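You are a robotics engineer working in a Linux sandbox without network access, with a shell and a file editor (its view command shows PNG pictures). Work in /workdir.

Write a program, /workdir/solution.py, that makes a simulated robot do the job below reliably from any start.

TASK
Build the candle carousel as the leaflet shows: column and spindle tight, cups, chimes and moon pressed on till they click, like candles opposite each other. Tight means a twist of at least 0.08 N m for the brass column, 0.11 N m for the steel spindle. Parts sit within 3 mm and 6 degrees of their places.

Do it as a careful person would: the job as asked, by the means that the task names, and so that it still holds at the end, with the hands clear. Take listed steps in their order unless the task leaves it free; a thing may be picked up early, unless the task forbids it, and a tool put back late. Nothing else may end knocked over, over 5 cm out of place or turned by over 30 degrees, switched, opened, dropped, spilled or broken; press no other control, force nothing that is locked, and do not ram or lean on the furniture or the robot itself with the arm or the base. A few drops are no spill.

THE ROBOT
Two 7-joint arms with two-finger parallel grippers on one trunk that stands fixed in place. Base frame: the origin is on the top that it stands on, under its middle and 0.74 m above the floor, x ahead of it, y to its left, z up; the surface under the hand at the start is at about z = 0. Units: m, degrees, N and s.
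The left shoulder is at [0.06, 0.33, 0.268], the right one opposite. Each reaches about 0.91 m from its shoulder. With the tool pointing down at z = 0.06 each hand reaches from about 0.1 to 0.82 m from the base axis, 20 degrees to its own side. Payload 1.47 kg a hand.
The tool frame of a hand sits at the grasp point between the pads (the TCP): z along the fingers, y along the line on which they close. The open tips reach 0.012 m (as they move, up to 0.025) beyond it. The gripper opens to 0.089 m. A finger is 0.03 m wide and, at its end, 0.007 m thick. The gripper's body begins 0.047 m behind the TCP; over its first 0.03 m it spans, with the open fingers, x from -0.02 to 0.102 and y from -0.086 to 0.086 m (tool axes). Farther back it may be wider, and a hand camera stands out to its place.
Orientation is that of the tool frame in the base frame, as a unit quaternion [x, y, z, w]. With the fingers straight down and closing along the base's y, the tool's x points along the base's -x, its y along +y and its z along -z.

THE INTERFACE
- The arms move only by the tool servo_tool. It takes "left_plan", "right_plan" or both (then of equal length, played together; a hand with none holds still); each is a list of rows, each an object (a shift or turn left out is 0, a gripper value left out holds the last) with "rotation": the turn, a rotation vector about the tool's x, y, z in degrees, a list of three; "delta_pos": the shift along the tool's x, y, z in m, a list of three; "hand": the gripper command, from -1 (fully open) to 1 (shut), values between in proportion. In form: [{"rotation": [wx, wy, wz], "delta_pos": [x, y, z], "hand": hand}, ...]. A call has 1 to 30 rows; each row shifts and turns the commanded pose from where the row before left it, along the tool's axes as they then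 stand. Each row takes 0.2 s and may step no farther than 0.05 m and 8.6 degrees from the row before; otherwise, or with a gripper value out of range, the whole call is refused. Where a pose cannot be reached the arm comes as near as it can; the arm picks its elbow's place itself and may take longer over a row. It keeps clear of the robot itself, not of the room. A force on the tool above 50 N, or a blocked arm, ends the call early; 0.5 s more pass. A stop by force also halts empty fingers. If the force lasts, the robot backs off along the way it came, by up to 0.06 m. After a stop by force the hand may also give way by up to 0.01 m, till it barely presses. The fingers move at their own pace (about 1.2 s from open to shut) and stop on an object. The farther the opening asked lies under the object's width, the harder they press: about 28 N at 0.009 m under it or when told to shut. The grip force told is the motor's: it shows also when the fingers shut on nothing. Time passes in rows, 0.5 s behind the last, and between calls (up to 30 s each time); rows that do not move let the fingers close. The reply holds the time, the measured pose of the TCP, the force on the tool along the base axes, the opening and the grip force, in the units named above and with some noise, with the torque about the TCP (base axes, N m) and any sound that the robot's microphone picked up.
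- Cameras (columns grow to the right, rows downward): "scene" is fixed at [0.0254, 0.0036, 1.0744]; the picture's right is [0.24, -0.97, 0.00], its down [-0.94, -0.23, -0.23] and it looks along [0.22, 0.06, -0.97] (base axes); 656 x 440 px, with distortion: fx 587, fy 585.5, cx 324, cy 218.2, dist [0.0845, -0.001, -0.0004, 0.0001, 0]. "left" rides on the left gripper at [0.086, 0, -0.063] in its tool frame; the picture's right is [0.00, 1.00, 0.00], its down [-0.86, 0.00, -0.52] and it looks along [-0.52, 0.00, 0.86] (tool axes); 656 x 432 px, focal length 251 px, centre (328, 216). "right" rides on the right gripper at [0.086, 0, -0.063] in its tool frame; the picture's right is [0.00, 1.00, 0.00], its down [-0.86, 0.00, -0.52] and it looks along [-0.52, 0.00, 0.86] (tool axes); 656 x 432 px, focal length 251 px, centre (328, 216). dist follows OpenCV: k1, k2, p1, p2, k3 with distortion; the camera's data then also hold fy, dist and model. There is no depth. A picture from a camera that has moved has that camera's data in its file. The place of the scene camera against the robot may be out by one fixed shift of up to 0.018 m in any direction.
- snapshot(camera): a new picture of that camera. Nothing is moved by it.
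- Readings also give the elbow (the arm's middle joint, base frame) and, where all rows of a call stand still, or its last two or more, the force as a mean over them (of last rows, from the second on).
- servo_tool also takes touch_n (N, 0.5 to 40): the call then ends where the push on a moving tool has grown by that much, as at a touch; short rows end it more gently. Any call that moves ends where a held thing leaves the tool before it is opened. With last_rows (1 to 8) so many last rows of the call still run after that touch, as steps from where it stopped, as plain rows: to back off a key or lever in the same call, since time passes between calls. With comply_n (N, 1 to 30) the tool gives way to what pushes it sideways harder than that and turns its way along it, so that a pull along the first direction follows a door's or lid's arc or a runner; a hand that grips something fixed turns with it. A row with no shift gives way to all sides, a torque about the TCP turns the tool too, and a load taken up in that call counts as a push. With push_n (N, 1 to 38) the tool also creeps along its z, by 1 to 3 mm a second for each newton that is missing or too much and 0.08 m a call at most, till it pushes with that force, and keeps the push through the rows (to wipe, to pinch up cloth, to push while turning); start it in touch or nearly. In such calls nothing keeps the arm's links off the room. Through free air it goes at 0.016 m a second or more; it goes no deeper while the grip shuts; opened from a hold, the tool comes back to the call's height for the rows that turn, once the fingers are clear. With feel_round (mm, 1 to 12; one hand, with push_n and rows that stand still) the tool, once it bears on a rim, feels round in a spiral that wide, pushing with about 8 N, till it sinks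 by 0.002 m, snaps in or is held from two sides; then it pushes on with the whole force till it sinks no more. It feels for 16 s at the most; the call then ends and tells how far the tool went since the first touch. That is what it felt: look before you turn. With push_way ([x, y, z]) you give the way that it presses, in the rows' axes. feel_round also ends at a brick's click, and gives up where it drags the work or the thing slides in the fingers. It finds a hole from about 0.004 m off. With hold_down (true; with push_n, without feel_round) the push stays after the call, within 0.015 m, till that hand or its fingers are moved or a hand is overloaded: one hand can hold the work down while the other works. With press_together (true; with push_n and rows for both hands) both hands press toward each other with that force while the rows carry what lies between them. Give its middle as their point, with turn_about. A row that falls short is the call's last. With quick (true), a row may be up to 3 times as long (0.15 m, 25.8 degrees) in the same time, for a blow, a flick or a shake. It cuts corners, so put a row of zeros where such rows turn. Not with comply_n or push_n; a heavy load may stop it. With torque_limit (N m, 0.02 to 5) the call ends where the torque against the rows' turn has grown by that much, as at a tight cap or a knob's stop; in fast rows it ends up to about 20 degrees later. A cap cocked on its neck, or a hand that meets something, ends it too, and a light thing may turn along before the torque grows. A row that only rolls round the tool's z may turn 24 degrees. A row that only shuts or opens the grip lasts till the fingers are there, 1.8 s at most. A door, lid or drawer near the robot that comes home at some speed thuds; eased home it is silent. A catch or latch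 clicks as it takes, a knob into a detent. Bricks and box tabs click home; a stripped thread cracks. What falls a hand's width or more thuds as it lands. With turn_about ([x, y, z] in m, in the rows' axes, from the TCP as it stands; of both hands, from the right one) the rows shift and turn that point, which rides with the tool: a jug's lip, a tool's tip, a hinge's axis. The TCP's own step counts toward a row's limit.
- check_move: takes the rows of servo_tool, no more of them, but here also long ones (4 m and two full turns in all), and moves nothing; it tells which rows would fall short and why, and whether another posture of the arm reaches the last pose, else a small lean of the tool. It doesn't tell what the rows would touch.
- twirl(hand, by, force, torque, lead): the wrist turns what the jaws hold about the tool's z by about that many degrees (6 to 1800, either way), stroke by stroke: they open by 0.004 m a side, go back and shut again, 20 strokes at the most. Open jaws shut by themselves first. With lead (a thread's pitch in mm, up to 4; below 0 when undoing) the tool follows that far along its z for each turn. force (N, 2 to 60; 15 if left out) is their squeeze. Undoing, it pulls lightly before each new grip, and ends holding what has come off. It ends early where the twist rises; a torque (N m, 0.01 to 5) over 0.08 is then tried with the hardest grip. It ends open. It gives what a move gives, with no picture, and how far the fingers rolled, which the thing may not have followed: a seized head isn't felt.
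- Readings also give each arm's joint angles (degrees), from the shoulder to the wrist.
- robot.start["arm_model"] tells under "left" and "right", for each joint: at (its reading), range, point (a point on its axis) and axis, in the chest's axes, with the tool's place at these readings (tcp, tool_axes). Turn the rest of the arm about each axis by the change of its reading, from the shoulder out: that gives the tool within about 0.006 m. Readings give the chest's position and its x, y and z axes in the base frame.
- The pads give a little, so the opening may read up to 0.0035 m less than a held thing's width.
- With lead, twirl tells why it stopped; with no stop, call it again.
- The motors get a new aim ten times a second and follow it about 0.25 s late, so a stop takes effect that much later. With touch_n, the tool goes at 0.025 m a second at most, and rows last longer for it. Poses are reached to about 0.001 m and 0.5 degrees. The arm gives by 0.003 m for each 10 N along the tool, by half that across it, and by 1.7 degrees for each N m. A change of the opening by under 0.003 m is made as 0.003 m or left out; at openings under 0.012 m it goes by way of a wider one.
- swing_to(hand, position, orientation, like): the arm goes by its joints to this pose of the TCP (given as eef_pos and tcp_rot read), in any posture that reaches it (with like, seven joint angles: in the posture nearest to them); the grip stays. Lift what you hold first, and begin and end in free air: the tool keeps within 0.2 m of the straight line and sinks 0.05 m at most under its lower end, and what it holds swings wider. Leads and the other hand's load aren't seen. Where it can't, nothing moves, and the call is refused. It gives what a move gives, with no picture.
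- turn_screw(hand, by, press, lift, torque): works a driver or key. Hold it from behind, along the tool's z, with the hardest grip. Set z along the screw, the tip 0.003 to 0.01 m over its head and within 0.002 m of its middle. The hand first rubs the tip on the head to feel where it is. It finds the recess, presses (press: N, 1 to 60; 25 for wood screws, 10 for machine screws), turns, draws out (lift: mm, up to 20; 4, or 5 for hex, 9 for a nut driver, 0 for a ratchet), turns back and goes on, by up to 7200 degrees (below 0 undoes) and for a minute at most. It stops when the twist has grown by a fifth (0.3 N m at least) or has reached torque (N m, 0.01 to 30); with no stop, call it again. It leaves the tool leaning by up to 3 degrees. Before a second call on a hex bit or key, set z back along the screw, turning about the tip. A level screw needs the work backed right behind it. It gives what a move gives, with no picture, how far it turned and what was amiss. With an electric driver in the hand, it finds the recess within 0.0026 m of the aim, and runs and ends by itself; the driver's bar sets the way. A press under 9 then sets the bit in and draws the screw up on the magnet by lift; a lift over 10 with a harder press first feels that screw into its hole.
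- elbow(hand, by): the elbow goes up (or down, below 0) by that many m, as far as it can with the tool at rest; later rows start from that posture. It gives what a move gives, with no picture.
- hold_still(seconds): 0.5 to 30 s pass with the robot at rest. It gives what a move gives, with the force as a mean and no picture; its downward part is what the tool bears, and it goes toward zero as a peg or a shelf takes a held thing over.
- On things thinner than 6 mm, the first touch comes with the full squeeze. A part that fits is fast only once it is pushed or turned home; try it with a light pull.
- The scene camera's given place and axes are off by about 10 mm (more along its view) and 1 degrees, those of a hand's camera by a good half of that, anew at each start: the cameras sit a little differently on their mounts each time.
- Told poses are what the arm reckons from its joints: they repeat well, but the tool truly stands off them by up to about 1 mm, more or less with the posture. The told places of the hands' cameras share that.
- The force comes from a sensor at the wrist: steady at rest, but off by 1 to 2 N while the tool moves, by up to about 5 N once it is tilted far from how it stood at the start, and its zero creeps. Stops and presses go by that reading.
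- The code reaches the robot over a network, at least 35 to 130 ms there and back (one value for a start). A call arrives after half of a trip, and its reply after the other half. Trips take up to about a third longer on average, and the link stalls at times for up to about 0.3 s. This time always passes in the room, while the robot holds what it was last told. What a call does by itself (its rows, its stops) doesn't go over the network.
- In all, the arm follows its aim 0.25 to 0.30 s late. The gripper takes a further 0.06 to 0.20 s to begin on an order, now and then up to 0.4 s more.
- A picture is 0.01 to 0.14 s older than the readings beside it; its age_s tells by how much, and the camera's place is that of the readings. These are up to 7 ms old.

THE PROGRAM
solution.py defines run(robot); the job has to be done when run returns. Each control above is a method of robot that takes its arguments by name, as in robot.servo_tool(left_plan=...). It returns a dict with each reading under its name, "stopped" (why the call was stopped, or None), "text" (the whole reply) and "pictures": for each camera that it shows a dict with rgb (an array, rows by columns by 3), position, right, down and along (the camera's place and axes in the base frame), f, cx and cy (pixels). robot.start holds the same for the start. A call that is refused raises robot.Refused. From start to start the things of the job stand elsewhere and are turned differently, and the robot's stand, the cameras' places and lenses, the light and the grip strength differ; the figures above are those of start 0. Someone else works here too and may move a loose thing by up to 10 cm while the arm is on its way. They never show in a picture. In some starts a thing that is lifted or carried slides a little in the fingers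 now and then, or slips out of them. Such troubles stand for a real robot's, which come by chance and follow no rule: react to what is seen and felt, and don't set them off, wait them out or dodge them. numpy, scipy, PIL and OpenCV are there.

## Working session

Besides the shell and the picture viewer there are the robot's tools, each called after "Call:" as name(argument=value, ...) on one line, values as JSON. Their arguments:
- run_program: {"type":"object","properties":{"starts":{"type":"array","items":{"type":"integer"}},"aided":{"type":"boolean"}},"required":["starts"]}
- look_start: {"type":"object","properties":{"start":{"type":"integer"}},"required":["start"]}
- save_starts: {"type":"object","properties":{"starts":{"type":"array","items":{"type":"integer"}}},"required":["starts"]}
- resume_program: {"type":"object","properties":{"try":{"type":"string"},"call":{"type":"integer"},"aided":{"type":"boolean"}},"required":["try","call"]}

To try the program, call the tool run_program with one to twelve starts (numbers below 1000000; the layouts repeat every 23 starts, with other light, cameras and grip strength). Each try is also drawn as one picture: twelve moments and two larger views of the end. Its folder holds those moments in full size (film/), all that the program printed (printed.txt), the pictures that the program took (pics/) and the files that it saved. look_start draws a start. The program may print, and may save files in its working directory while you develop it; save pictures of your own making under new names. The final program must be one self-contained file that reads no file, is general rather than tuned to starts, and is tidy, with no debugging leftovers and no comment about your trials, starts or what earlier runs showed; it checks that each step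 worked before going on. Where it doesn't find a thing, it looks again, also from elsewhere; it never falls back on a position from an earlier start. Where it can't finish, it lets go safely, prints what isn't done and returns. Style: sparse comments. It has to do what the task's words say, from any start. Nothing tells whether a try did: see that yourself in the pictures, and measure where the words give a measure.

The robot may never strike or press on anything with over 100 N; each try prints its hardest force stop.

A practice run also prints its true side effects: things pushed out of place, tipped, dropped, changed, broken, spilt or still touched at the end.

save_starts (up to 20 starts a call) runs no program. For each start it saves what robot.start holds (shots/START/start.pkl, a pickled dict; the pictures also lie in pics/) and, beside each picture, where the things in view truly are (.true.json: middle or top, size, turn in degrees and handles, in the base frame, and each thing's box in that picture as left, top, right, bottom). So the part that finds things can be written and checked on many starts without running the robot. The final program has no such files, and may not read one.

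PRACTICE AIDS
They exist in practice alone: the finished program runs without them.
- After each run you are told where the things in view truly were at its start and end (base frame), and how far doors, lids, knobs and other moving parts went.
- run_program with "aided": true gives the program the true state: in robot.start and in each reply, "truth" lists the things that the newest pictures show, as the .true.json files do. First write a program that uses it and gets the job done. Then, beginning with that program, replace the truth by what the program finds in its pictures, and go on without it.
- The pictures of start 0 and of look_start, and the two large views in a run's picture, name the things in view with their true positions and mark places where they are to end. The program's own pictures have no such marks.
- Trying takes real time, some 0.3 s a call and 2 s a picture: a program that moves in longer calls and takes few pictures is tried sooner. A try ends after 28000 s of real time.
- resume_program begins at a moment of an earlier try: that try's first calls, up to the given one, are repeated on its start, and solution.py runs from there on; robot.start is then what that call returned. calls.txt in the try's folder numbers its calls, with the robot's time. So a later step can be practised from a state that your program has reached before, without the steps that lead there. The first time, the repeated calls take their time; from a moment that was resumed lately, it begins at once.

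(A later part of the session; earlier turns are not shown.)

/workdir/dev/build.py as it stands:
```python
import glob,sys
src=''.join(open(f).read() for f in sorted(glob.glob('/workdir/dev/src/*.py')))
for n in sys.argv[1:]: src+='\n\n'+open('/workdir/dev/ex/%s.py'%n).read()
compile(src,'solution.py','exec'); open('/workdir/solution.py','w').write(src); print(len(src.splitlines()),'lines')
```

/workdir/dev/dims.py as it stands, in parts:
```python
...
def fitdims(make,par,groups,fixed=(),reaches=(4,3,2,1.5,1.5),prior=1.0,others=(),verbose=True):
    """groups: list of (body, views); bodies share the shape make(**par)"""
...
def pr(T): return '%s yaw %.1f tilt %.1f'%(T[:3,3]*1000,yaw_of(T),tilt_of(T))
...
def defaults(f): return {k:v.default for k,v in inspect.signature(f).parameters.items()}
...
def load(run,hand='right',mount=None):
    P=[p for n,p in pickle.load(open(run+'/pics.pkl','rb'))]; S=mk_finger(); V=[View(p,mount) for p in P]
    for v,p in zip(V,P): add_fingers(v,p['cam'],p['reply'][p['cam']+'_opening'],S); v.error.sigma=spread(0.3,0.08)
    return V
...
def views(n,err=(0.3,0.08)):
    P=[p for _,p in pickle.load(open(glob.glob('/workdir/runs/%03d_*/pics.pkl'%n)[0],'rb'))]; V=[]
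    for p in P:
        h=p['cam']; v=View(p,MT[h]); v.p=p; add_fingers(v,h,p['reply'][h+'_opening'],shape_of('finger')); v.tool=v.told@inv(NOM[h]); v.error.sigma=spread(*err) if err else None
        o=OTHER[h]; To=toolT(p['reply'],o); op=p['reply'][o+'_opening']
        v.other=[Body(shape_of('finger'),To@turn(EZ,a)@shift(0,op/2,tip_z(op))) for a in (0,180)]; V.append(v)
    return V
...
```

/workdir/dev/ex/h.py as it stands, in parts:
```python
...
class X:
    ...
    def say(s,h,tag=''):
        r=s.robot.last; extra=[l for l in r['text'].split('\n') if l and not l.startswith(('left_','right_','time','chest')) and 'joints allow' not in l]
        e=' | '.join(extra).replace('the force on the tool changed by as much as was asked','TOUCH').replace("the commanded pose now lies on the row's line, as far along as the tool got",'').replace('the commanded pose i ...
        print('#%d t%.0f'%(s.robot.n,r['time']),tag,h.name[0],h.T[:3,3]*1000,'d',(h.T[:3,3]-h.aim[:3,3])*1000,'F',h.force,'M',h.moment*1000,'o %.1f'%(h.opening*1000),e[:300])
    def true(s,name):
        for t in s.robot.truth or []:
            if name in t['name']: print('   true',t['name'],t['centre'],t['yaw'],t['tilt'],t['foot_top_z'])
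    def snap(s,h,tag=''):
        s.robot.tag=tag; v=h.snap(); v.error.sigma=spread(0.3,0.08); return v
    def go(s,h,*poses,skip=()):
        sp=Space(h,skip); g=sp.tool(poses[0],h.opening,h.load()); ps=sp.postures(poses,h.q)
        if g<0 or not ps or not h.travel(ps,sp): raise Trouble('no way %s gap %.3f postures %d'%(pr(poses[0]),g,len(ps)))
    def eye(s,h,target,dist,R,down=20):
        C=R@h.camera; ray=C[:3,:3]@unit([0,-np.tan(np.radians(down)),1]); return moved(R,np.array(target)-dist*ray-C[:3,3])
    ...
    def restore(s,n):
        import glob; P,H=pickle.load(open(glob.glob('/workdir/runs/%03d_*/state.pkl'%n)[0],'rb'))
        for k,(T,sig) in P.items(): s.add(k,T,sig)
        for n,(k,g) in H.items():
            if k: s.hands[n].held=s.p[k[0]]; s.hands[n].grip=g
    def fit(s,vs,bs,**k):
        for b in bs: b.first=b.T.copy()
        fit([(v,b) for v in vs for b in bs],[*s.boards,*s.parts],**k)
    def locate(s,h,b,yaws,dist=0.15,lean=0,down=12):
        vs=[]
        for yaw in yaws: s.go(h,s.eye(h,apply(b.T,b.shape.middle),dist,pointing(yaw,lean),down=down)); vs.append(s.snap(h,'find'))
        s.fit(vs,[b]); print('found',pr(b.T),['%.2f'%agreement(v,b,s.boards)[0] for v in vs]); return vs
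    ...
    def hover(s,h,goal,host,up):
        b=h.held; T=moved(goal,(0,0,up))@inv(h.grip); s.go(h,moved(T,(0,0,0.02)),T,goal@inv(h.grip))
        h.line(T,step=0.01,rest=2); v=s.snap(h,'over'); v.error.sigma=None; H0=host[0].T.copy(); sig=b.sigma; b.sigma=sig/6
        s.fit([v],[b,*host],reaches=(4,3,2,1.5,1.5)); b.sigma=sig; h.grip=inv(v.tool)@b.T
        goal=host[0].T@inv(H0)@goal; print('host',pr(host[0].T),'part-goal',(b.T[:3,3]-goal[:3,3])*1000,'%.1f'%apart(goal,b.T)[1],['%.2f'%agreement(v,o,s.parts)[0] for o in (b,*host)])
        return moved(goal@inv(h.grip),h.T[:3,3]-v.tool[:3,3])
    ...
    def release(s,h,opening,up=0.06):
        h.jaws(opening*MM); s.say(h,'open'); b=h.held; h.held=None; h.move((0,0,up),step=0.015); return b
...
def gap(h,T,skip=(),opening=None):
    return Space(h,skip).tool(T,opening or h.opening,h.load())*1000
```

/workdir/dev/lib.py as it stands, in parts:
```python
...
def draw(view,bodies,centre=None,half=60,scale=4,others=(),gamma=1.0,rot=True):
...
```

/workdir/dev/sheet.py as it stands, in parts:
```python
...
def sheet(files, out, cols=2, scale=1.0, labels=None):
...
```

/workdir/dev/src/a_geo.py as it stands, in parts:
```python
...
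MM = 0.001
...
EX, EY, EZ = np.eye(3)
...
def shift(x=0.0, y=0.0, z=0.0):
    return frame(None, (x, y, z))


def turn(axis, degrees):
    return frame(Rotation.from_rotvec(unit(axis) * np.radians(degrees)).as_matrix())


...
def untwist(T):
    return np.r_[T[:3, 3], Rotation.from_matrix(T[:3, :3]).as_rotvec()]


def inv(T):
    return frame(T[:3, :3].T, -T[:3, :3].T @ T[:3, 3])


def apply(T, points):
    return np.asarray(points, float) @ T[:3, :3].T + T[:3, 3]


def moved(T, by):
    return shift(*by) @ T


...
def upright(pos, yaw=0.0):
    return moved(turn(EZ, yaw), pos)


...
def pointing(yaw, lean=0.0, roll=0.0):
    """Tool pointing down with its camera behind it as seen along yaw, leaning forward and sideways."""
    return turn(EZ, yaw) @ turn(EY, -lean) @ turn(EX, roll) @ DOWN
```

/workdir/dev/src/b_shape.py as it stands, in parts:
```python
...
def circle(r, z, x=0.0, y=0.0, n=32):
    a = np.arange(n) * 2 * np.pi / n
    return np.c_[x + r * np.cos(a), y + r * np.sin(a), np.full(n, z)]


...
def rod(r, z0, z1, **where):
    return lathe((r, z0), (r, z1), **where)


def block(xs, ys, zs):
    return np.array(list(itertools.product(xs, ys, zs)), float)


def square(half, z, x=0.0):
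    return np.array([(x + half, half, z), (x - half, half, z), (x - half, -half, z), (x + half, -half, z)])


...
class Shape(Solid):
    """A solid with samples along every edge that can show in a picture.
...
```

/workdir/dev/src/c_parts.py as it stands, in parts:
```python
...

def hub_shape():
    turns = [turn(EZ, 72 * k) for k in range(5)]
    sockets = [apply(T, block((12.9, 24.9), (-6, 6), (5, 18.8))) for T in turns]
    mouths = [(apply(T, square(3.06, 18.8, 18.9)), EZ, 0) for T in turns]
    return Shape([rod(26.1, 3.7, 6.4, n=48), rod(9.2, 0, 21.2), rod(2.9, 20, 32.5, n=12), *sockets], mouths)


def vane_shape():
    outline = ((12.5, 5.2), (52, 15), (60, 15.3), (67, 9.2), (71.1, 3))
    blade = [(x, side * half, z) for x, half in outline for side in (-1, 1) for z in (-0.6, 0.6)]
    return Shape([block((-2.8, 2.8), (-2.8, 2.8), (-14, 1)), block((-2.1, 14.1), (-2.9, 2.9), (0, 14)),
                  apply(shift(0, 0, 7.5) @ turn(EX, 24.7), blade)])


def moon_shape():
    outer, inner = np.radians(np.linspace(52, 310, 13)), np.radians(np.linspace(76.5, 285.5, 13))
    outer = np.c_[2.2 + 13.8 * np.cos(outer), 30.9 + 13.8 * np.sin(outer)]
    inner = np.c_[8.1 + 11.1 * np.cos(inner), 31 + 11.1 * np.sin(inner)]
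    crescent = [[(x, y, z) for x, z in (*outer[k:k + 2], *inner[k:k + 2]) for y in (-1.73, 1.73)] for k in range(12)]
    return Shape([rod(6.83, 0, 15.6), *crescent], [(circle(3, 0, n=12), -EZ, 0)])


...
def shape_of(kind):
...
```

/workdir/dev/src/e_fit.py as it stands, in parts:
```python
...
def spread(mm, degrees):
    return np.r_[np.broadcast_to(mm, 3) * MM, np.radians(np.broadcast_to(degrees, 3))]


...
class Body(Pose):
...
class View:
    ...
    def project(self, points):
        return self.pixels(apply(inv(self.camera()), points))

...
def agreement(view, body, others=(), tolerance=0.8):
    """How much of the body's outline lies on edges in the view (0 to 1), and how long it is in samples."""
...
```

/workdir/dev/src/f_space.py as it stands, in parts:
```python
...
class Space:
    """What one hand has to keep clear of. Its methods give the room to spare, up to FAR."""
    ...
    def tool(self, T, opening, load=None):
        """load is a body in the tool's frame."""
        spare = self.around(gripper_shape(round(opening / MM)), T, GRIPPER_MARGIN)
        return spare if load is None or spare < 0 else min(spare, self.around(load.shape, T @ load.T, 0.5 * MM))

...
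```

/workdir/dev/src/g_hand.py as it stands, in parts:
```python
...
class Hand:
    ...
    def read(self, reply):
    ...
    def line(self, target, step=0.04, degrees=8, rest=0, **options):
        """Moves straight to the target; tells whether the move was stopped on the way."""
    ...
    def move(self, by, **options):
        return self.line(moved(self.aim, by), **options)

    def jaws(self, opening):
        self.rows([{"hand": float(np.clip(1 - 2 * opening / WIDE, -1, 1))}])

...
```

View /workdir/dev/v/a.png

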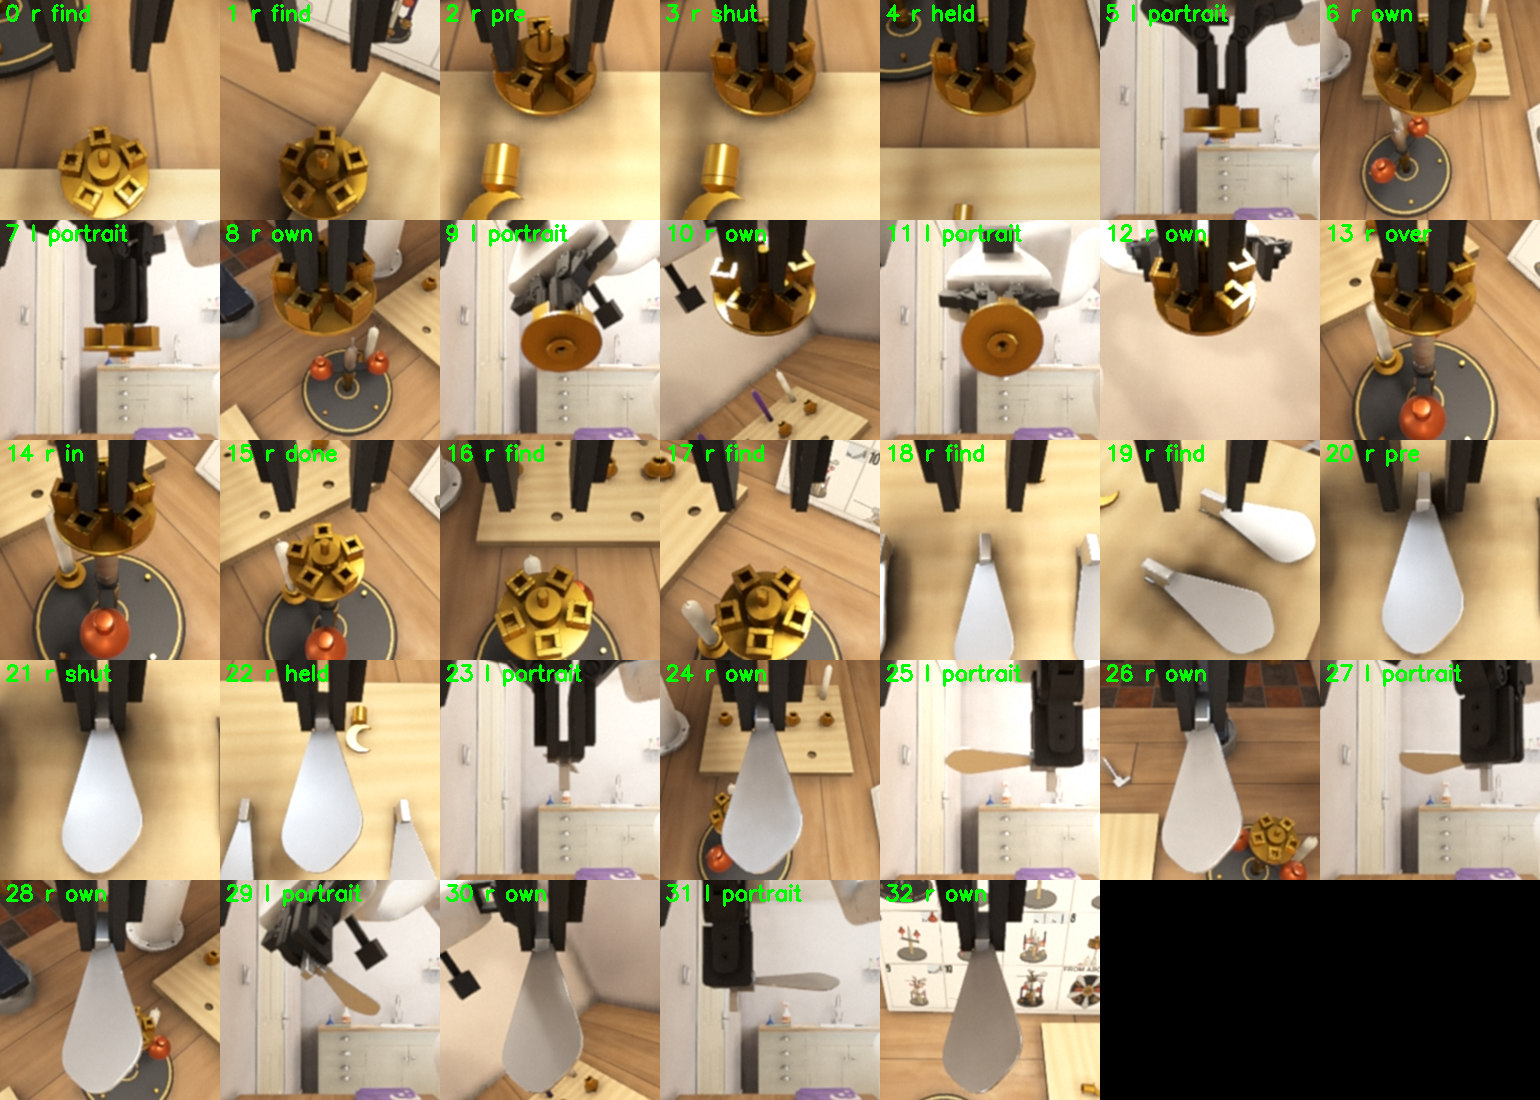

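```bash
cd /workdir && cat >> dev/dims.py <<'E'
def carried(n,idx,err=(0.6,0.15)):
    """views of a held part, moved into the part's frame"""
    V=views(n,err); out=[]
    for i in idx:
        v=V[i]; B=inv(v.p['part']); v.told=B@v.told
        for f in v.fingers+v.other: f.T=B@f.T
        v.fingers=v.fingers+v.other; out.append(v)
    return out
def mk_vane(pg=2.8,py=2.8,pl=14,b0=-2.1,b1=14.1,bw=3,bh=14,pitch=24.7,zc=7.5,w0=5.2,x1=52,w1=15,x2=60,w2=15.3,x3=67,w3=9.2,x4=71.1,w4=3,t=0.6):
    out=[(12.5,w0),(x1,w1),(x2,w2),(x3,w3),(x4,w4)]
    blade=apply(shift(0,0,zc)@turn(EX,pitch),[(x,s*w,z) for x,w in out for s in (-1,1) for z in (-t,t)])
    return Shape([block((-pg,pg),(-py,py),(-pl,1)),block((b0,b1),(-bw,bw),(0,bh)),blade])
E
cat > /tmp/t.py <<'E'
exec(open('/workdir/dev/dims.py').read())
V=carried(20,range(23,33)); b=Body(shape_of('vane'),np.eye(4),spread(1,1))
W=views(20); b2=Body(shape_of('vane'),upright((0.31088,-0.23886,0.018),-90.3),spread((1,1,0.2),1))
p=fitdims(mk_vane,defaults(mk_vane),[(b,V),(b2,W[18:21])],fixed=('bw',),reaches=(4,3,2,1.5,1.5,1.2)); print(pr(b.T),pr(b2.T))
ims=[draw(v,[b],half=(55,35),scale=5) for v in V[0::2]]+[draw(v,[b],half=(55,35),scale=5,centre=v.project((0.005,0,0.003))) for v in V[1:2]]
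ims+=[draw(v,[],half=(22,14),scale=12.5,centre=v.project((0.0,0,-0.004))) for v in V[0::2]]+[draw(W[19],[b2],half=(55,35),scale=5)]
sheet(ims,'dev/v/a.png',cols=3)
E
python3 /tmp/t.py
```

```text
pg=2.52(0.06) py=2.89(0.05) pl=13.75(0.11) b0=-2.38(0.10) b1=13.05(0.10) bh=12.93(0.12) pitch=27.90(0.22) zc=6.76(0.09) w0=5.20(0.04) x1=54.27(0.21) w1=15.62(0.06) x2=60.59(0.16) w2=14.91(0.08) x3=65.89(0.20) w3=10.44(0.20) x4=70.98(0.11) w4=3.22(0.10) t=0.04(0.03) | med 0.29
[ 1.1  -0.49  2.5 ] yaw 0.3 tilt 0.8 [ 310.17 -238.89   18.69] yaw -90.1 tilt 2.2
```

View /workdir/dev/v/a.png

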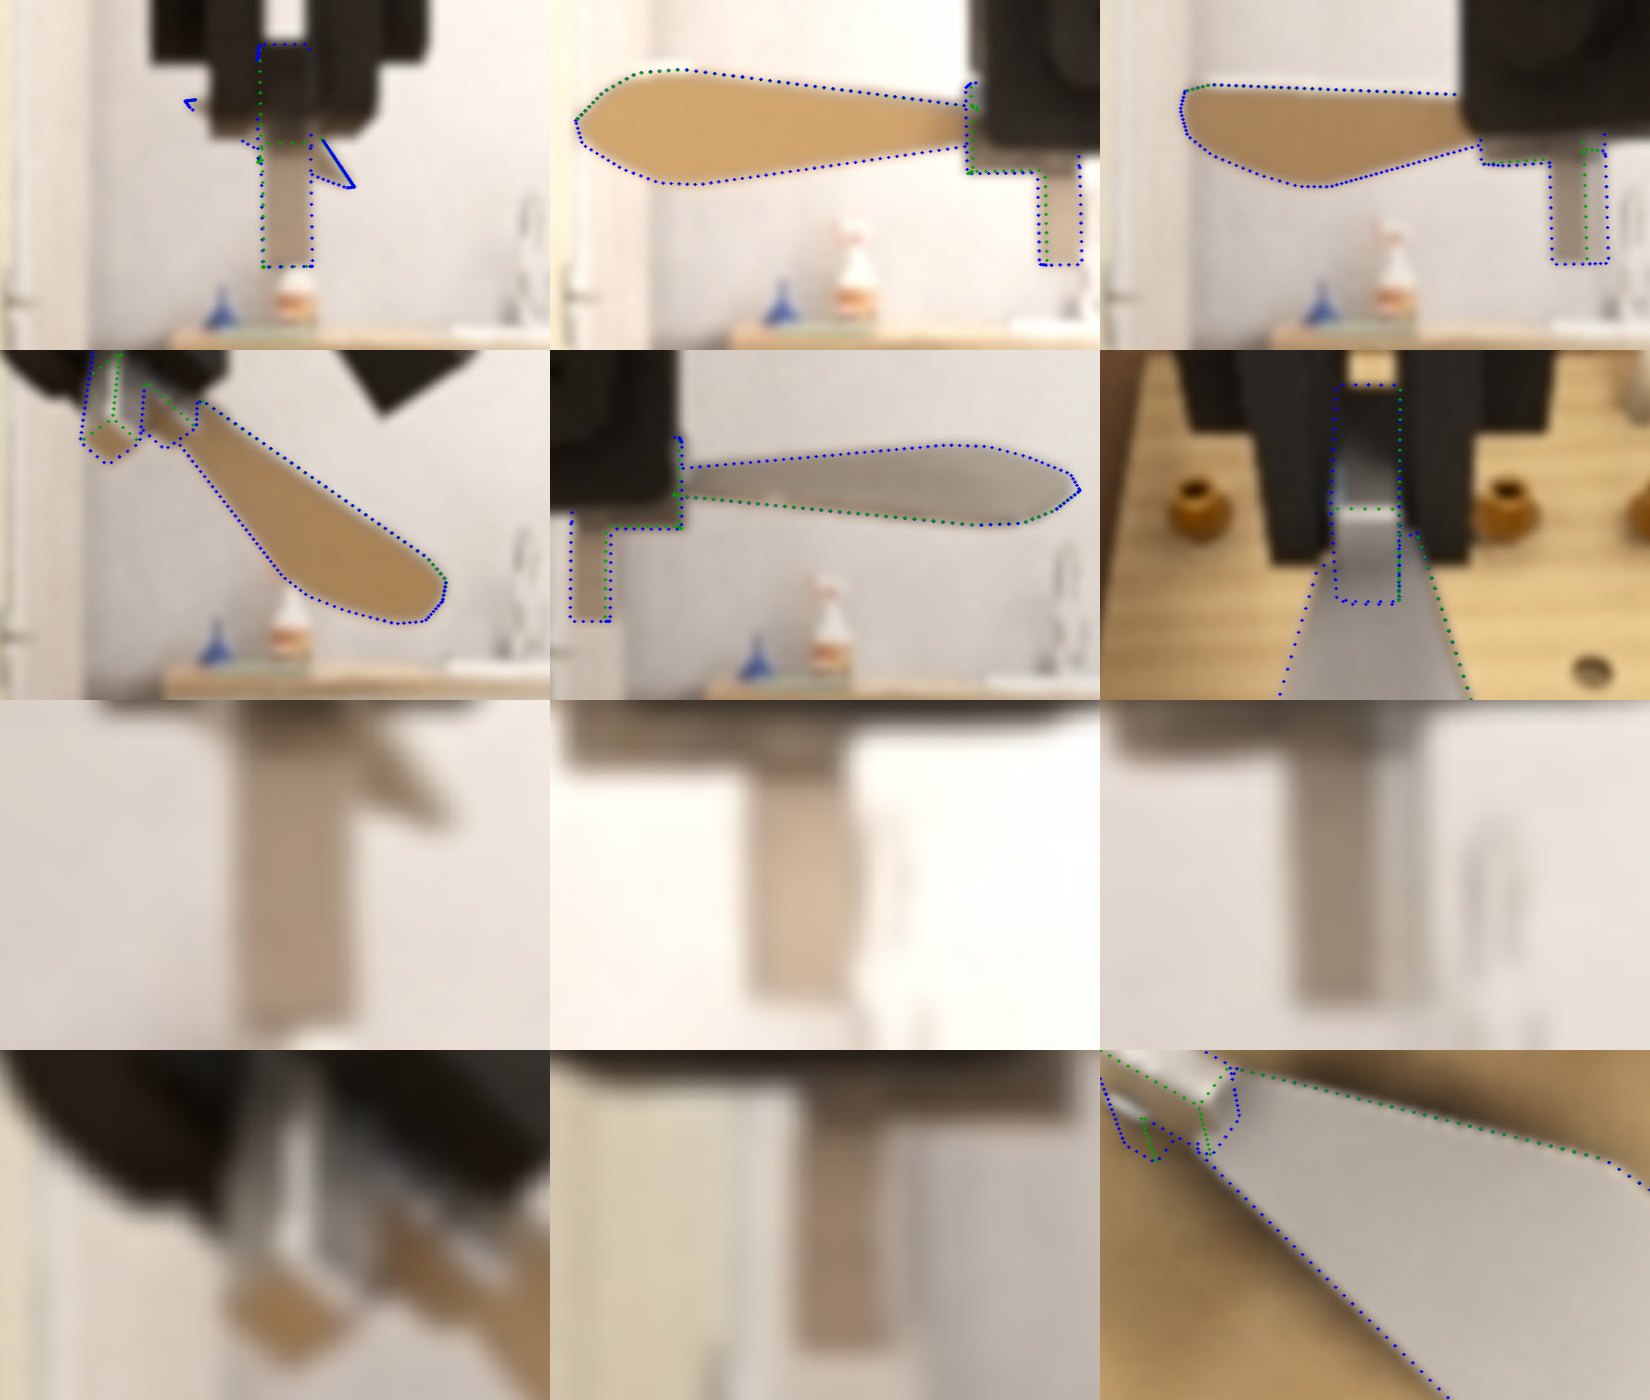

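```bash
cd /workdir && cat > /tmp/t.py <<'E'
exec(open('/workdir/dev/dims.py').read())
seen={}
for n in (5,6,14,15,17,19,20):
    for _,p in pickle.load(open(glob.glob('/workdir/runs/%03d_*/pics.pkl'%n)[0],'rb')):
        for t in p.get('truth') or []:
            if t['tilt']==0 or t['name'] not in seen: seen[t['name']]=t
for k,t in seen.items(): print({a:b for a,b in t.items() if a not in('box',)})
E
python3 /tmp/t.py | cut -c1-420
```

```text
{'name': 'carousel base', 'centre': [0.259, 0.071, 0.013], 'size': [0.156, 0.156, 0.025], 'yaw': -34.0, 'tilt': 0, 'foot_top_z': [0.0, 0.025]}
{'name': 'purple spell candle', 'centre': [0.345, 0.416, 0.054], 'size': [0.013, 0.013, 0.1], 'yaw': -90.0, 'tilt': 0, 'foot_top_z': [0.004, 0.104]}
{'name': 'white spell candle', 'centre': [0.415, 0.416, 0.054], 'size': [0.013, 0.013, 0.1], 'yaw': -90.0, 'tilt': 0, 'foot_top_z': [0.004, 0.104]}
{'name': 'bell bar', 'centre': [0.259, 0.071, 0.099], 'size': [0.098, 0.017, 0.019], 'yaw': 56.0, 'tilt': 0, 'foot_top_z': [0.089, 0.108]}
{'name': 'rotor hub', 'centre': [0.259, 0.071, 0.175], 'size': [0.053, 0.05, 0.034], 'yaw': -64.0, 'tilt': 0, 'foot_top_z': [0.158, 0.192]}
{'name': 'rotor vane', 'centre': [0.071, -0.189, 0.01], 'size': [0.074, 0.028, 0.029], 'yaw': -135.0, 'tilt': 90, 'foot_top_z': [-0.011, 0.031]}
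{'name': 'candle cup', 'centre': [0.415, 0.341, 0.032], 'size': [0.032, 0.032, 0.028], 'yaw': -90.0, 'tilt': 0, 'foot_top_z': [0.018, 0.046]}
{'name': 'brass column', 'centre': [0.259, 0.071, 0.064], 'size': [0.018, 0.018, 0.099], 'yaw': -150.0, 'tilt': 0, 'foot_top_z': [0.014, 0.113]}
{'name': 'steel spindle', 'centre': [0.259, 0.071, 0.14], 'size': [0.016, 0.016, 0.072], 'yaw': 167.0, 'tilt': 0, 'foot_top_z': [0.104, 0.176]}
{'name': 'copper chime', 'centre': [0.29, -0.179, 0.032], 'size': [0.034, 0.034, 0.028], 'yaw': -90.0, 'tilt': 0, 'foot_top_z': [0.018, 0.046]}
{'name': 'moon finial', 'centre': [0.341, -0.161, 0.024], 'size': [0.023, 0.014, 0.046], 'yaw': -3.0, 'tilt': 99, 'foot_top_z': [0.013, 0.035]}
```

```bash
cd /workdir && cat >> dev/dims.py <<'E'
def mk_hub(R=26.1,d0=3.7,d=6.4,sr=18.9,so=6,si=3.3,sh=18.8,br=9,bh=21.2,pr_=3,ph=33.5,hr=2.5):
    ps=[rod(R,d0,d,n=48),rod(br,0,bh),rod(pr_,bh-1,ph,n=12)]; ms=[(circle(hr,0,n=12),-EZ,-1)]
    for k in range(5):
        T=turn(EZ,72*k); ps.append(apply(T,block((sr-so,sr+so),(-so,so),(d-1,sh)))); ms.append((apply(T,square(si,sh,sr)),EZ,-1))
    return Shape(ps,ms)
E
cat > /tmp/t.py <<'E'
exec(open('/workdir/dev/dims.py').read())
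V=carried(20,range(5,13)); b=Body(shape_of('hub'),np.eye(4),spread(1,1))
W=views(20); b2=Body(shape_of('hub'),upright((0.35923,-0.09428,0.018),-44.8),spread((1,1,0.1),(0.1,0.1,1))); b3=Body(shape_of('hub'),upright((0.2597,0.0705,0.158),-82),spread((1,1,0.3),1))
p=fitdims(mk_hub,defaults(mk_hub),[(b,V),(b2,W[0:3]),(b3,W[15:18])],reaches=(4,3,2,1.5,1.5,1.2)); print(pr(b.T),pr(b2.T),pr(b3.T))
ims=[draw(v,[b],half=(45,35),scale=6) for v in V[0::2]]+[draw(W[i],[b3],half=(54,42),scale=5) for i in (16,)]+[draw(W[16],[],half=(54,42),scale=5,centre=W[16].project(apply(b3.T,b3.shape.middle)))]
ims+=[draw(W[2],[b2],half=(67.5,52.5),scale=4),draw(W[2],[],half=(67.5,52.5),scale=4,centre=W[2].project(apply(b2.T,b2.shape.middle))),draw(V[6],[],half=(27,21),scale=10,centre=V[6].project((0,0,0)))]
sheet(ims,'dev/v/a.png',cols=3)
E
python3 /tmp/t.py
```

```text
R=25.86(0.03) d0=3.63(0.08) d=6.60(0.09) sr=18.78(0.03) so=5.90(0.02) si=3.11(0.03) sh=19.21(0.08) br=9.07(0.04) bh=21.65(0.11) pr_=2.31(0.05) ph=33.03(0.16) hr=1.60(0.21) | med 0.3
[ 0.18 -0.15  0.37] yaw -0.6 tilt 1.1 [359.25 -94.3   18.04] yaw -44.8 tilt 0.0 [259.6   70.2  158.28] yaw -82.1 tilt 0.2
```

View /workdir/dev/v/a.png

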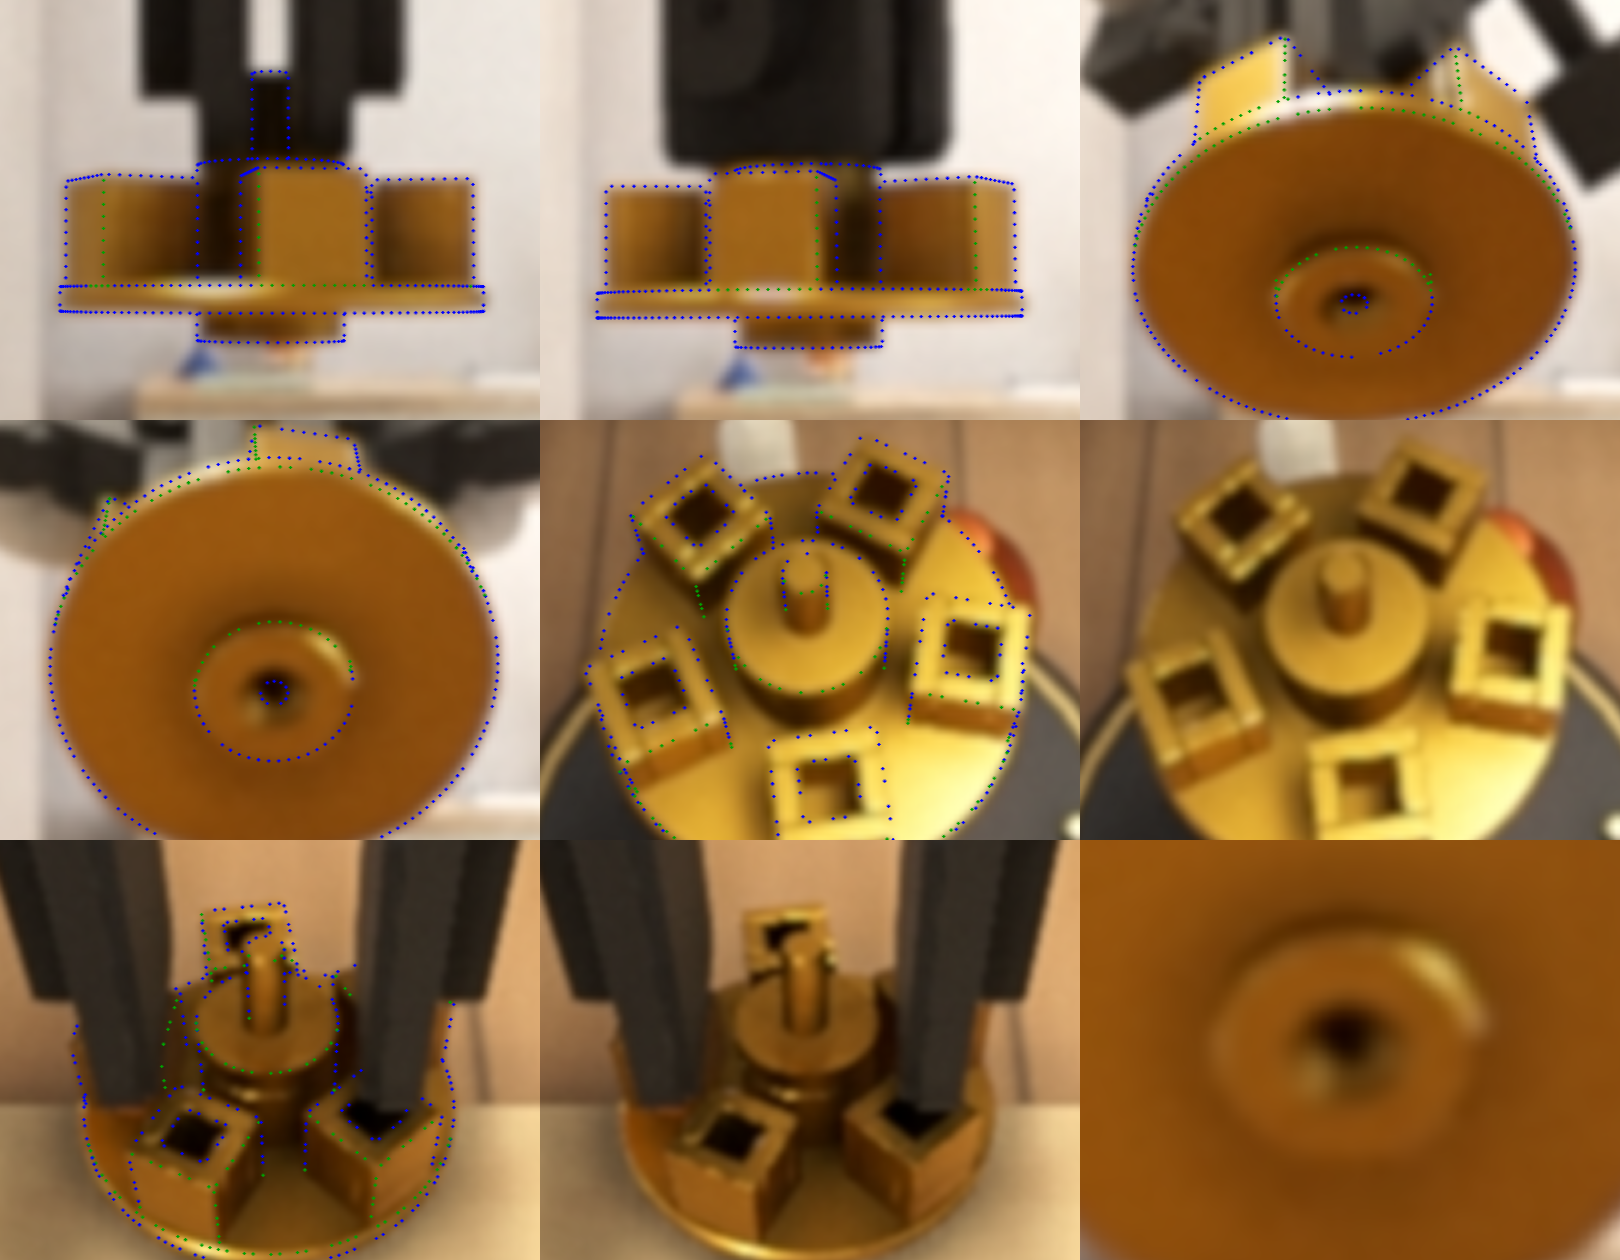

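```bash
cd /workdir && python3 - <<'E'
s=open('dev/src/c_parts.py').read()
a=s.index('def hub_shape'); b=s.index('def moon_shape')
s=s[:a]+'''def hub_shape():
    turns = [turn(EZ, 72 * k) for k in range(5)]
    sockets = [apply(T, block((12.9, 24.7), (-5.9, 5.9), (5, 19.2))) for T in turns]
    mouths = [(apply(T, square(3.15, 19.2, 18.8)), EZ, -1) for T in turns]
    return Shape([rod(25.9, 3.6, 6.6, n=48), rod(9.1, 0, 21.7), rod(2.5, 20, 33.3, n=12), *sockets], mouths)


def vane_shape():
    outline = ((12.5, 5.2), (54.3, 15.5), (60.6, 14.8), (65.9, 10.3), (71, 3.2))
    blade = [(x, side * half, z) for x, half in outline for side in (-1, 1) for z in (-0.25, 0.25)]
    return Shape([block((-2.7, 2.7), (-2.9, 2.9), (-13.8, 1)), block((-2.7, 13.1), (-2.9, 2.9), (0, 13)),
                  apply(shift(0, 0, 6.75) @ turn(EX, 28), blade)])


'''+s[b:]
open('dev/src/c_parts.py','w').write(s)
E
cat > dev/ex/e1.py <<'E'
def main(x,L,R):
    x.restore(20); globals().update(x.p); c=vane1
    v=x.snap(R,'held'); g=R.grip; c.sigma=spread((2,0.3,2),(0.2,2,0.2)); x.fit([v],[c],reaches=(5,4,3,2,1.5,1.5)); R.grip=inv(v.tool)@c.T; print('regrip',untwist(inv(g)@R.grip)*np.r_[[1000]*3,[57.3]*3],R.grip[:3,3]*1000)
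    c.sigma=spread((3,1,3),(1,3,1)); hub.sigma=spread((2,2,0.5),(1,1,4))
    def goal(): return hub.T@turn(EZ,0)@shift(0.0188,0,0.0207)
    T=x.hover(R,goal(),[hub],0.018); print(pr(hub.T))
    for dx,dy in ((0,0),(0.6,0),(-0.6,0),(1.2,0),(-1.2,0),(0,0.6),(0,-0.6),(0,1.2),(0,-1.2),(0,0)):
        R.line(moved(T,(0,0,0.016)),step=0.004,rest=2)
        v=x.snap(R,'over'); v.error.sigma=None; x.fit([v],[hub],reaches=(4,3,2,1.5,1.5)); T=moved(goal()@inv(R.grip),R.T[:3,3]-v.tool[:3,3])
        A=moved(T,goal()[:3,:3]@np.array([dx,dy,0])*MM)
        R.line(moved(A,(0,0,0.014)),step=0.004,rest=2); f=R.force.copy()
        R.line(moved(A,(0,0,0.006)),step=0.001,touch_n=3); st=x.robot.last['stopped']; R.line(R.aim,rest=2)
        print((dx,dy),pr(hub.T),'stop' if st else '','z %.1f'%((R.T[2,3]-A[2,3])*1000),'off',goal()[:3,:3].T@(R.T[:3,3]-T[:3,3])*1000,'F',goal()[:3,:3].T@(R.force-f))
        x.snap(R,'in')
E
python3 dev/build.py h e1; wc -l runs/020_start0/calls.txt
```

```text
956 lines
522 runs/020_start0/calls.txt
```

Call:
resume_program(try="020_start0", call=522, aided=true)

```text
start 0: the program ran to its end; ended at 834 s after 64 calls; force stops 0; side effects: cc hub is still touched; cc vane2 is still touched; picture: runs/021_start0/film.png
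truly, at the start (base frame, m): carousel base middle [0.259, 0.071, 0.013], turned -34.0 degrees; purple spell candle middle [0.205, 0.416, 0.054], turned -90.0 degrees; white spell candle middle [0.275, 0.416, 0.054], turned -90.0 degrees; purple spell candle middle [0.345, 0.416, 0.054], turned -90.0 degrees; white spell candle middle [0.415, 0.416, 0.054], turned -90.0 degrees; bell bar middle [0.172, -0.118, 0.028], turned 103.0 degrees; rotor hub middle [0.359, -0.094, 0.035], turned -27.0 degrees; rotor vane middle [0.071, -0.189, 0.01], turned -135.0 degrees; rotor vane middle [0.252, -0.273, 0.02], turned -90.0 degrees; rotor vane middle [0.31, -0.273, 0.02], turned -90.0 degrees; rotor vane middle [0.368, -0.273, 0.02], turned -90.0 degrees; rotor vane middle [0.468, -0.306, 0.01], turned -113.0 degrees; candle cup middle [0.205, 0.341, 0.032], turned -90.0 degrees; candle cup middle [0.275, 0.341, 0.032], turned -90.0 degrees; candle cup middle [0.345, 0.341, 0.032], turned -90.0 degrees; candle cup middle [0.415, 0.341, 0.032], turned -90.0 degrees
truly, at the end (base frame, m): carousel base middle [0.259, 0.071, 0.013], turned -34.0 degrees; purple spell candle middle [0.205, 0.416, 0.054], turned -90.0 degrees; white spell candle middle [0.248, 0.128, 0.077], turned 146.0 degrees; purple spell candle middle [0.345, 0.416, 0.054], turned -90.0 degrees; white spell candle middle [0.415, 0.416, 0.054], turned -90.0 degrees; bell bar middle [0.259, 0.071, 0.099], turned 56.0 degrees; rotor hub middle [0.259, 0.071, 0.175], turned -63.0 degrees; rotor vane middle [0.071, -0.189, 0.01], turned -135.0 degrees; rotor vane middle [0.252, -0.273, 0.02], turned -90.0 degrees; rotor vane middle [0.268, 0.018, 0.185], turned -82.0 degrees; rotor vane middle [0.368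, -0.273, 0.02], turned -90.0 degrees; rotor vane middle [0.468, -0.306, 0.01], turned -113.0 degrees; candle cup middle [0.205, 0.341, 0.032], turned -90.0 degrees; candle cup middle [0.248, 0.128, 0.028], turned 146.0 degrees; candle cup middle [0.345, 0.341, 0.032], turned -90.0 degrees; candle cup middle [0.415, 0.341, 0.032], turned -90.0 degrees
regrip [ 0.64 -0.1   1.5  -0.04 -0.64  0.2 ] [ 2.92  0.02 28.23]
host [259.41  70.04 157.82] yaw -82.0 tilt 0.5 part-goal [ 0.44  0.3  18.81] 0.3 ['0.82', '0.72']
[259.41  70.04 157.82] yaw -82.0 tilt 0.5
(0, 0) [259.61  70.03 157.57] yaw -81.9 tilt 0.6 stop z 8.3 off [-0.04  0.27  8.27] F [ 0.26 -0.29  0.47]
(0.6, 0) [259.24  70.46 157.41] yaw -81.5 tilt 0.5 stop z 8.6 off [ 0.3  -0.11  8.59] F [-0.02  0.15  0.46]
(-0.6, 0) [259.53  70.27 157.31] yaw -81.8 tilt 0.2 stop z 11.3 off [-0.24  0.21 11.29] F [ 0.13 -0.18 -0.07]
(1.2, 0) [259.39  70.58 157.27] yaw -81.2 tilt 0.4 stop z 8.7 off [ 0.95 -0.06  8.67] F [-0.72 -0.12  0.53]
(-1.2, 0) [259.42  70.25 157.27] yaw -81.6 tilt 0.1 stop z 11.1 off [-0.64  0.2  11.09] F [ 0.02 -0.16  0.08]
(0, 0.6) [259.18  70.33 157.35] yaw -81.3 tilt 0.4 stop z 8.3 off [-0.05  0.11  8.29] F [ 0.19 -0.12  0.69]
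(0, -0.6) [259.28  70.58 157.17] yaw -81.5 tilt 0.3 stop z 8.8 off [-0.17 -0.21  8.78] F [ 0.27 -0.3   0.65]
(0, 1.2) [259.29  70.72 157.15] yaw -82.2 tilt 0.5 stop z 12.4 off [ 0.15  1.31 12.41] F [0.27 0.01 0.62]
(0, -1.2) [259.33  70.92 157.06] yaw -81.9 tilt 0.9 stop z 12.9 off [-0.12 -1.4  12.88] F [ 0.15 -0.16  0.59]
(0, 0) [258.98  70.49 157.38] yaw -81.7 tilt 1.6 stop z 8.7 off [-0.54  0.36  8.73] F [ 0.04 -0.08  0.66]
calls 64 wall 111 cpu 1
```

```bash
cd /workdir && cat >> dev/ex/h.py <<'E'
def feed(x,h,T,most=3,step=0.002,rest=0,until=-0.003):
    f0=h.force.copy(); A=h.aim; out=[]
    for i in range(30):
        e=T[:3,3]-h.T[:3,3]; f=h.force-f0; f[np.abs(f)<0.7]=0; e=0.8*e+f*0.14*MM; e[2]=-step
        h.aim=A; h.move(e,rest=rest); A=moved(A,e); h.aim=A; d=(h.T[:3,3]-T[:3,3])*1000; f=h.force-f0
        out.append('%.1f(%.1f %.1f|%.1f %.1f %.1f)'%(d[2],d[0],d[1],*f))
        if f[2]>most or d[2]<until*1000: break
    print('  ',' '.join(out)); return d[2]
def corner(T,cx,cz,lean,flip=False):
    """tool with its lowest pad corner at (cx,cz) of the part; lean>0 toward +x"""
    s=1 if lean>0 else -1
    return T@shift(cx*MM,0,cz*MM)@turn(EY,lean)@shift(-s*0.015,0,0.0245)@pointing(0 if flip else 180)
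E
cat > dev/ex/e1.py <<'E'
def main(x,L,R):
    x.restore(21); globals().update(x.p); c=vane1
    x.release(R,12,0.05); c.T=hub.T@shift(0.0188,0,0.0207); v=x.snap(R,'done'); x.true('hub'); x.true('vane')
    for c,k,G in ((vane0,1,(9.5,3,25)),(vane2,4,(-2,2,-27))):
        c.T=moved(c.T,(0,0,0.0015)); R.jaws(0.02); c.sigma=spread((2,2,1),(1,1,3)); x.locate(R,c,(90,30),dist=0.14)
        R.jaws(0.02); G=corner(c.T,*G); x.go(R,moved(G,(0,0,0.05)),G); R.line(G,step=0.012,rest=2); x.snap(R,'pre'); R.jaws(0); x.say(R,'shut'); v=x.snap(R,'shut'); g=inv(v.tool)@c.T; R.held,R.grip=c,g
        R.move((0,0,0.02),step=0.005); R.move((0,0,0.08),rest=2); v=x.snap(R,'held'); c.sigma=spread(1,1); x.fit([v],[c],reaches=(4,3,2,1.5)); R.grip=inv(v.tool)@c.T
        print('grip',untwist(inv(g)@R.grip)*np.r_[[1000]*3,[57.3]*3],'%.2f'%agreement(v,c)[0]); c.sigma=spread((3,1,3),(1,3,1))
        goal=hub.T@turn(EZ,72*k)@shift(0.0188,0,0.0207); print('gap',gap(R,goal@inv(R.grip)),Space(R).tool(goal@inv(R.grip),0.006)*1000)
        T=x.hover(R,goal,[hub],0.02); z=feed(x,R,T); x.snap(R,'in')
        x.release(R,12,0.05); c.T=hub.T@turn(EZ,72*k)@shift(0.0188,0,0.0207); v=x.snap(R,'done'); x.true('hub')
    x.true('vane')
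E
python3 dev/build.py h e1; wc -l runs/021_start0/calls.txt
```

```text
966 lines
586 runs/021_start0/calls.txt
```

Call:
resume_program(try="021_start0", call=586, aided=true)

```text
start 0: the program ran to its end; ended at 908 s after 68 calls; force stops 0; side effects: none; picture: runs/022_start0/film.png
truly, at the start (base frame, m): carousel base middle [0.259, 0.071, 0.013], turned -34.0 degrees; purple spell candle middle [0.205, 0.416, 0.054], turned -90.0 degrees; white spell candle middle [0.275, 0.416, 0.054], turned -90.0 degrees; purple spell candle middle [0.345, 0.416, 0.054], turned -90.0 degrees; white spell candle middle [0.415, 0.416, 0.054], turned -90.0 degrees; bell bar middle [0.172, -0.118, 0.028], turned 103.0 degrees; rotor hub middle [0.359, -0.094, 0.035], turned -27.0 degrees; rotor vane middle [0.071, -0.189, 0.01], turned -135.0 degrees; rotor vane middle [0.252, -0.273, 0.02], turned -90.0 degrees; rotor vane middle [0.31, -0.273, 0.02], turned -90.0 degrees; rotor vane middle [0.368, -0.273, 0.02], turned -90.0 degrees; rotor vane middle [0.468, -0.306, 0.01], turned -113.0 degrees; candle cup middle [0.205, 0.341, 0.032], turned -90.0 degrees; candle cup middle [0.275, 0.341, 0.032], turned -90.0 degrees; candle cup middle [0.345, 0.341, 0.032], turned -90.0 degrees; candle cup middle [0.415, 0.341, 0.032], turned -90.0 degrees
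truly, at the end (base frame, m): carousel base middle [0.259, 0.071, 0.013], turned -34.0 degrees; purple spell candle middle [0.205, 0.416, 0.054], turned -90.0 degrees; white spell candle middle [0.248, 0.128, 0.077], turned 146.0 degrees; purple spell candle middle [0.345, 0.416, 0.054], turned -90.0 degrees; bell bar middle [0.259, 0.071, 0.099], turned 56.0 degrees; rotor hub middle [0.259, 0.071, 0.175], turned -64.0 degrees; rotor vane middle [0.071, -0.189, 0.01], turned -135.0 degrees; rotor vane middle [0.414, 0.141, 0.011], turned 50.0 degrees; rotor vane middle [0.265, 0.017, 0.179], turned -82.0 degrees; rotor vane middle [0.205, -0.059, 0.011], turned 146.0 degrees; rotor vane middle [0.468, -0.306, 0.01], turned -113.0 degrees; candle cup middle [0.205, 0.341, 0.032], turned -90.0 degrees; candle cup middle [0.248, 0.128, 0.028], turned 146.0 degrees; candle cup middle [0.345, 0.341, 0.032], turned -90.0 degrees; candle cup middle [0.415, 0.341, 0.032], turned -90.0 degrees; brass column middle [0.259, 0.071, 0.064], turned -151.0 degrees
179] -80.0 7 [0.16, 0.198]
   true rotor vane [0.368, -0.273, 0.02] -90.0 3 [0.004, 0.036]
   true rotor vane [0.468, -0.306, 0.01] -113.0 90 [-0.011, 0.031]
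found [ 252.67 -239.01   19.88] yaw -90.3 tilt 1.1 ['0.84', '0.82']
#14 t853 shut r [ 252.5 -245.4   51.5] d [-0.65  0.2   0.16] F [-0.08  0.17 -0.04] M [ 10. -20. -10.] o 6.1 
grip [-0.6  -0.62 -0.49  0.44  0.48 -0.02] 0.75
gap 0.9999999999999458 2.5548760812869507
REFUSED swing_to it found no way there; nothing moved [ 14.  -8.   4. 127. -63.   7. -34.] [ -26.  -22.   12.  146. -148.  -67. -121.]
REFUSED swing_to it found no way there; nothing moved [ 14.  -8.   4. 127. -63.   7. -34.] [  -6.  -15.    8.  137. -106.  -30.  -78.]
REFUSED swing_to it found no way there; nothing moved [  4. -12.   6. 132. -84. -12. -56.] [  -6.  -15.    8.  137. -106.  -30.  -78.]
REFUSED swing_to it found no way there; nothing moved [ 14.  -8.   4. 127. -63.   7. -34.] [  2. -12.   8. 133. -82. -12. -58.]
host [258.42  71.03 157.17] yaw -80.3 tilt 2.3 part-goal [ 1.55 -1.31 20.11] 1.8 ['0.77', '0.61']
   18.3(0.6 -0.3|-0.1 0.1 0.0) 16.2(-0.8 0.2|0.0 -0.3 -0.1) 14.8(0.8 -0.5|-0.4 -0.2 0.0) 13.4(0.4 0.8|0.5 0.0 1.8) 13.3(-0.2 0.0|0.7 0.7 3.8)
   #38 heard: thud
#38 t875 open r [283.1  65.8 220.4] d [-0.14  0.12  0.49] F [0.22 0.37 1.18] M [-30. -20.   0.] o 11.9 heard: thud
   true rotor hub [0.259, 0.071, 0.175] -63.0 3 [0.156, 0.193]
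found [ 368.69 -239.06   19.7 ] yaw -90.3 tilt 0.9 ['0.85', '0.81']
#50 t887 shut r [ 368.7 -239.5   50.6] d [-0.43 -0.01  0.27] F [-0.01  0.05  0.35] M [-20. -30.  10.] o 6.1 
grip [-0.19 -0.79 -1.41 -0.44  0.01 -0.26] 0.75
gap 1.0000000000000013 3.1438529617700084
host [258.75  71.35 157.24] yaw -80.4 tilt 1.5 part-goal [ 1.   -0.55 20.93] 1.7 ['0.84', '0.55']
   18.9(0.6 0.4|-0.1 0.0 0.1) 16.8(-0.2 -0.3|0.1 -0.2 0.0) 14.6(1.0 0.3|-0.2 0.0 0.0) 13.2(-0.5 -0.2|-0.2 0.0 0.0) 12.0(-0.7 -0.1|-0.9 -0.7 2.6) 11.7(-0.4 0.5|-2.1 -1.5 7.2)
   #66 heard: thud, thud
#66 t906 open r [240.5  61.  220.7] d [-0.89  0.27  2.84] F [-0.11  0.04  0.16] M [-20.   0.  10.] o 11.9 heard: thud, thud
   true rotor hub [0.259, 0.071, 0.175] -64.0 3 [0.156, 0.193]
   true rotor vane [0.071, -0.189, 0.01] -135.0 90 [-0.011, 0.031]
   true rotor vane [0.414, 0.141, 0.011] 50.0 146 [-0.013, 0.034]
   true rotor vane [0.265, 0.017, 0.179] -82.0 7 [0.16, 0.199]
   true rotor vane [0.205, -0.058, 0.011] 147.0 149 [-0.013, 0.035]
   true rotor vane [0.468, -0.306, 0.01] -113.0 90 [-0.011, 0.031]
calls 68 wall 92 cpu 2
```

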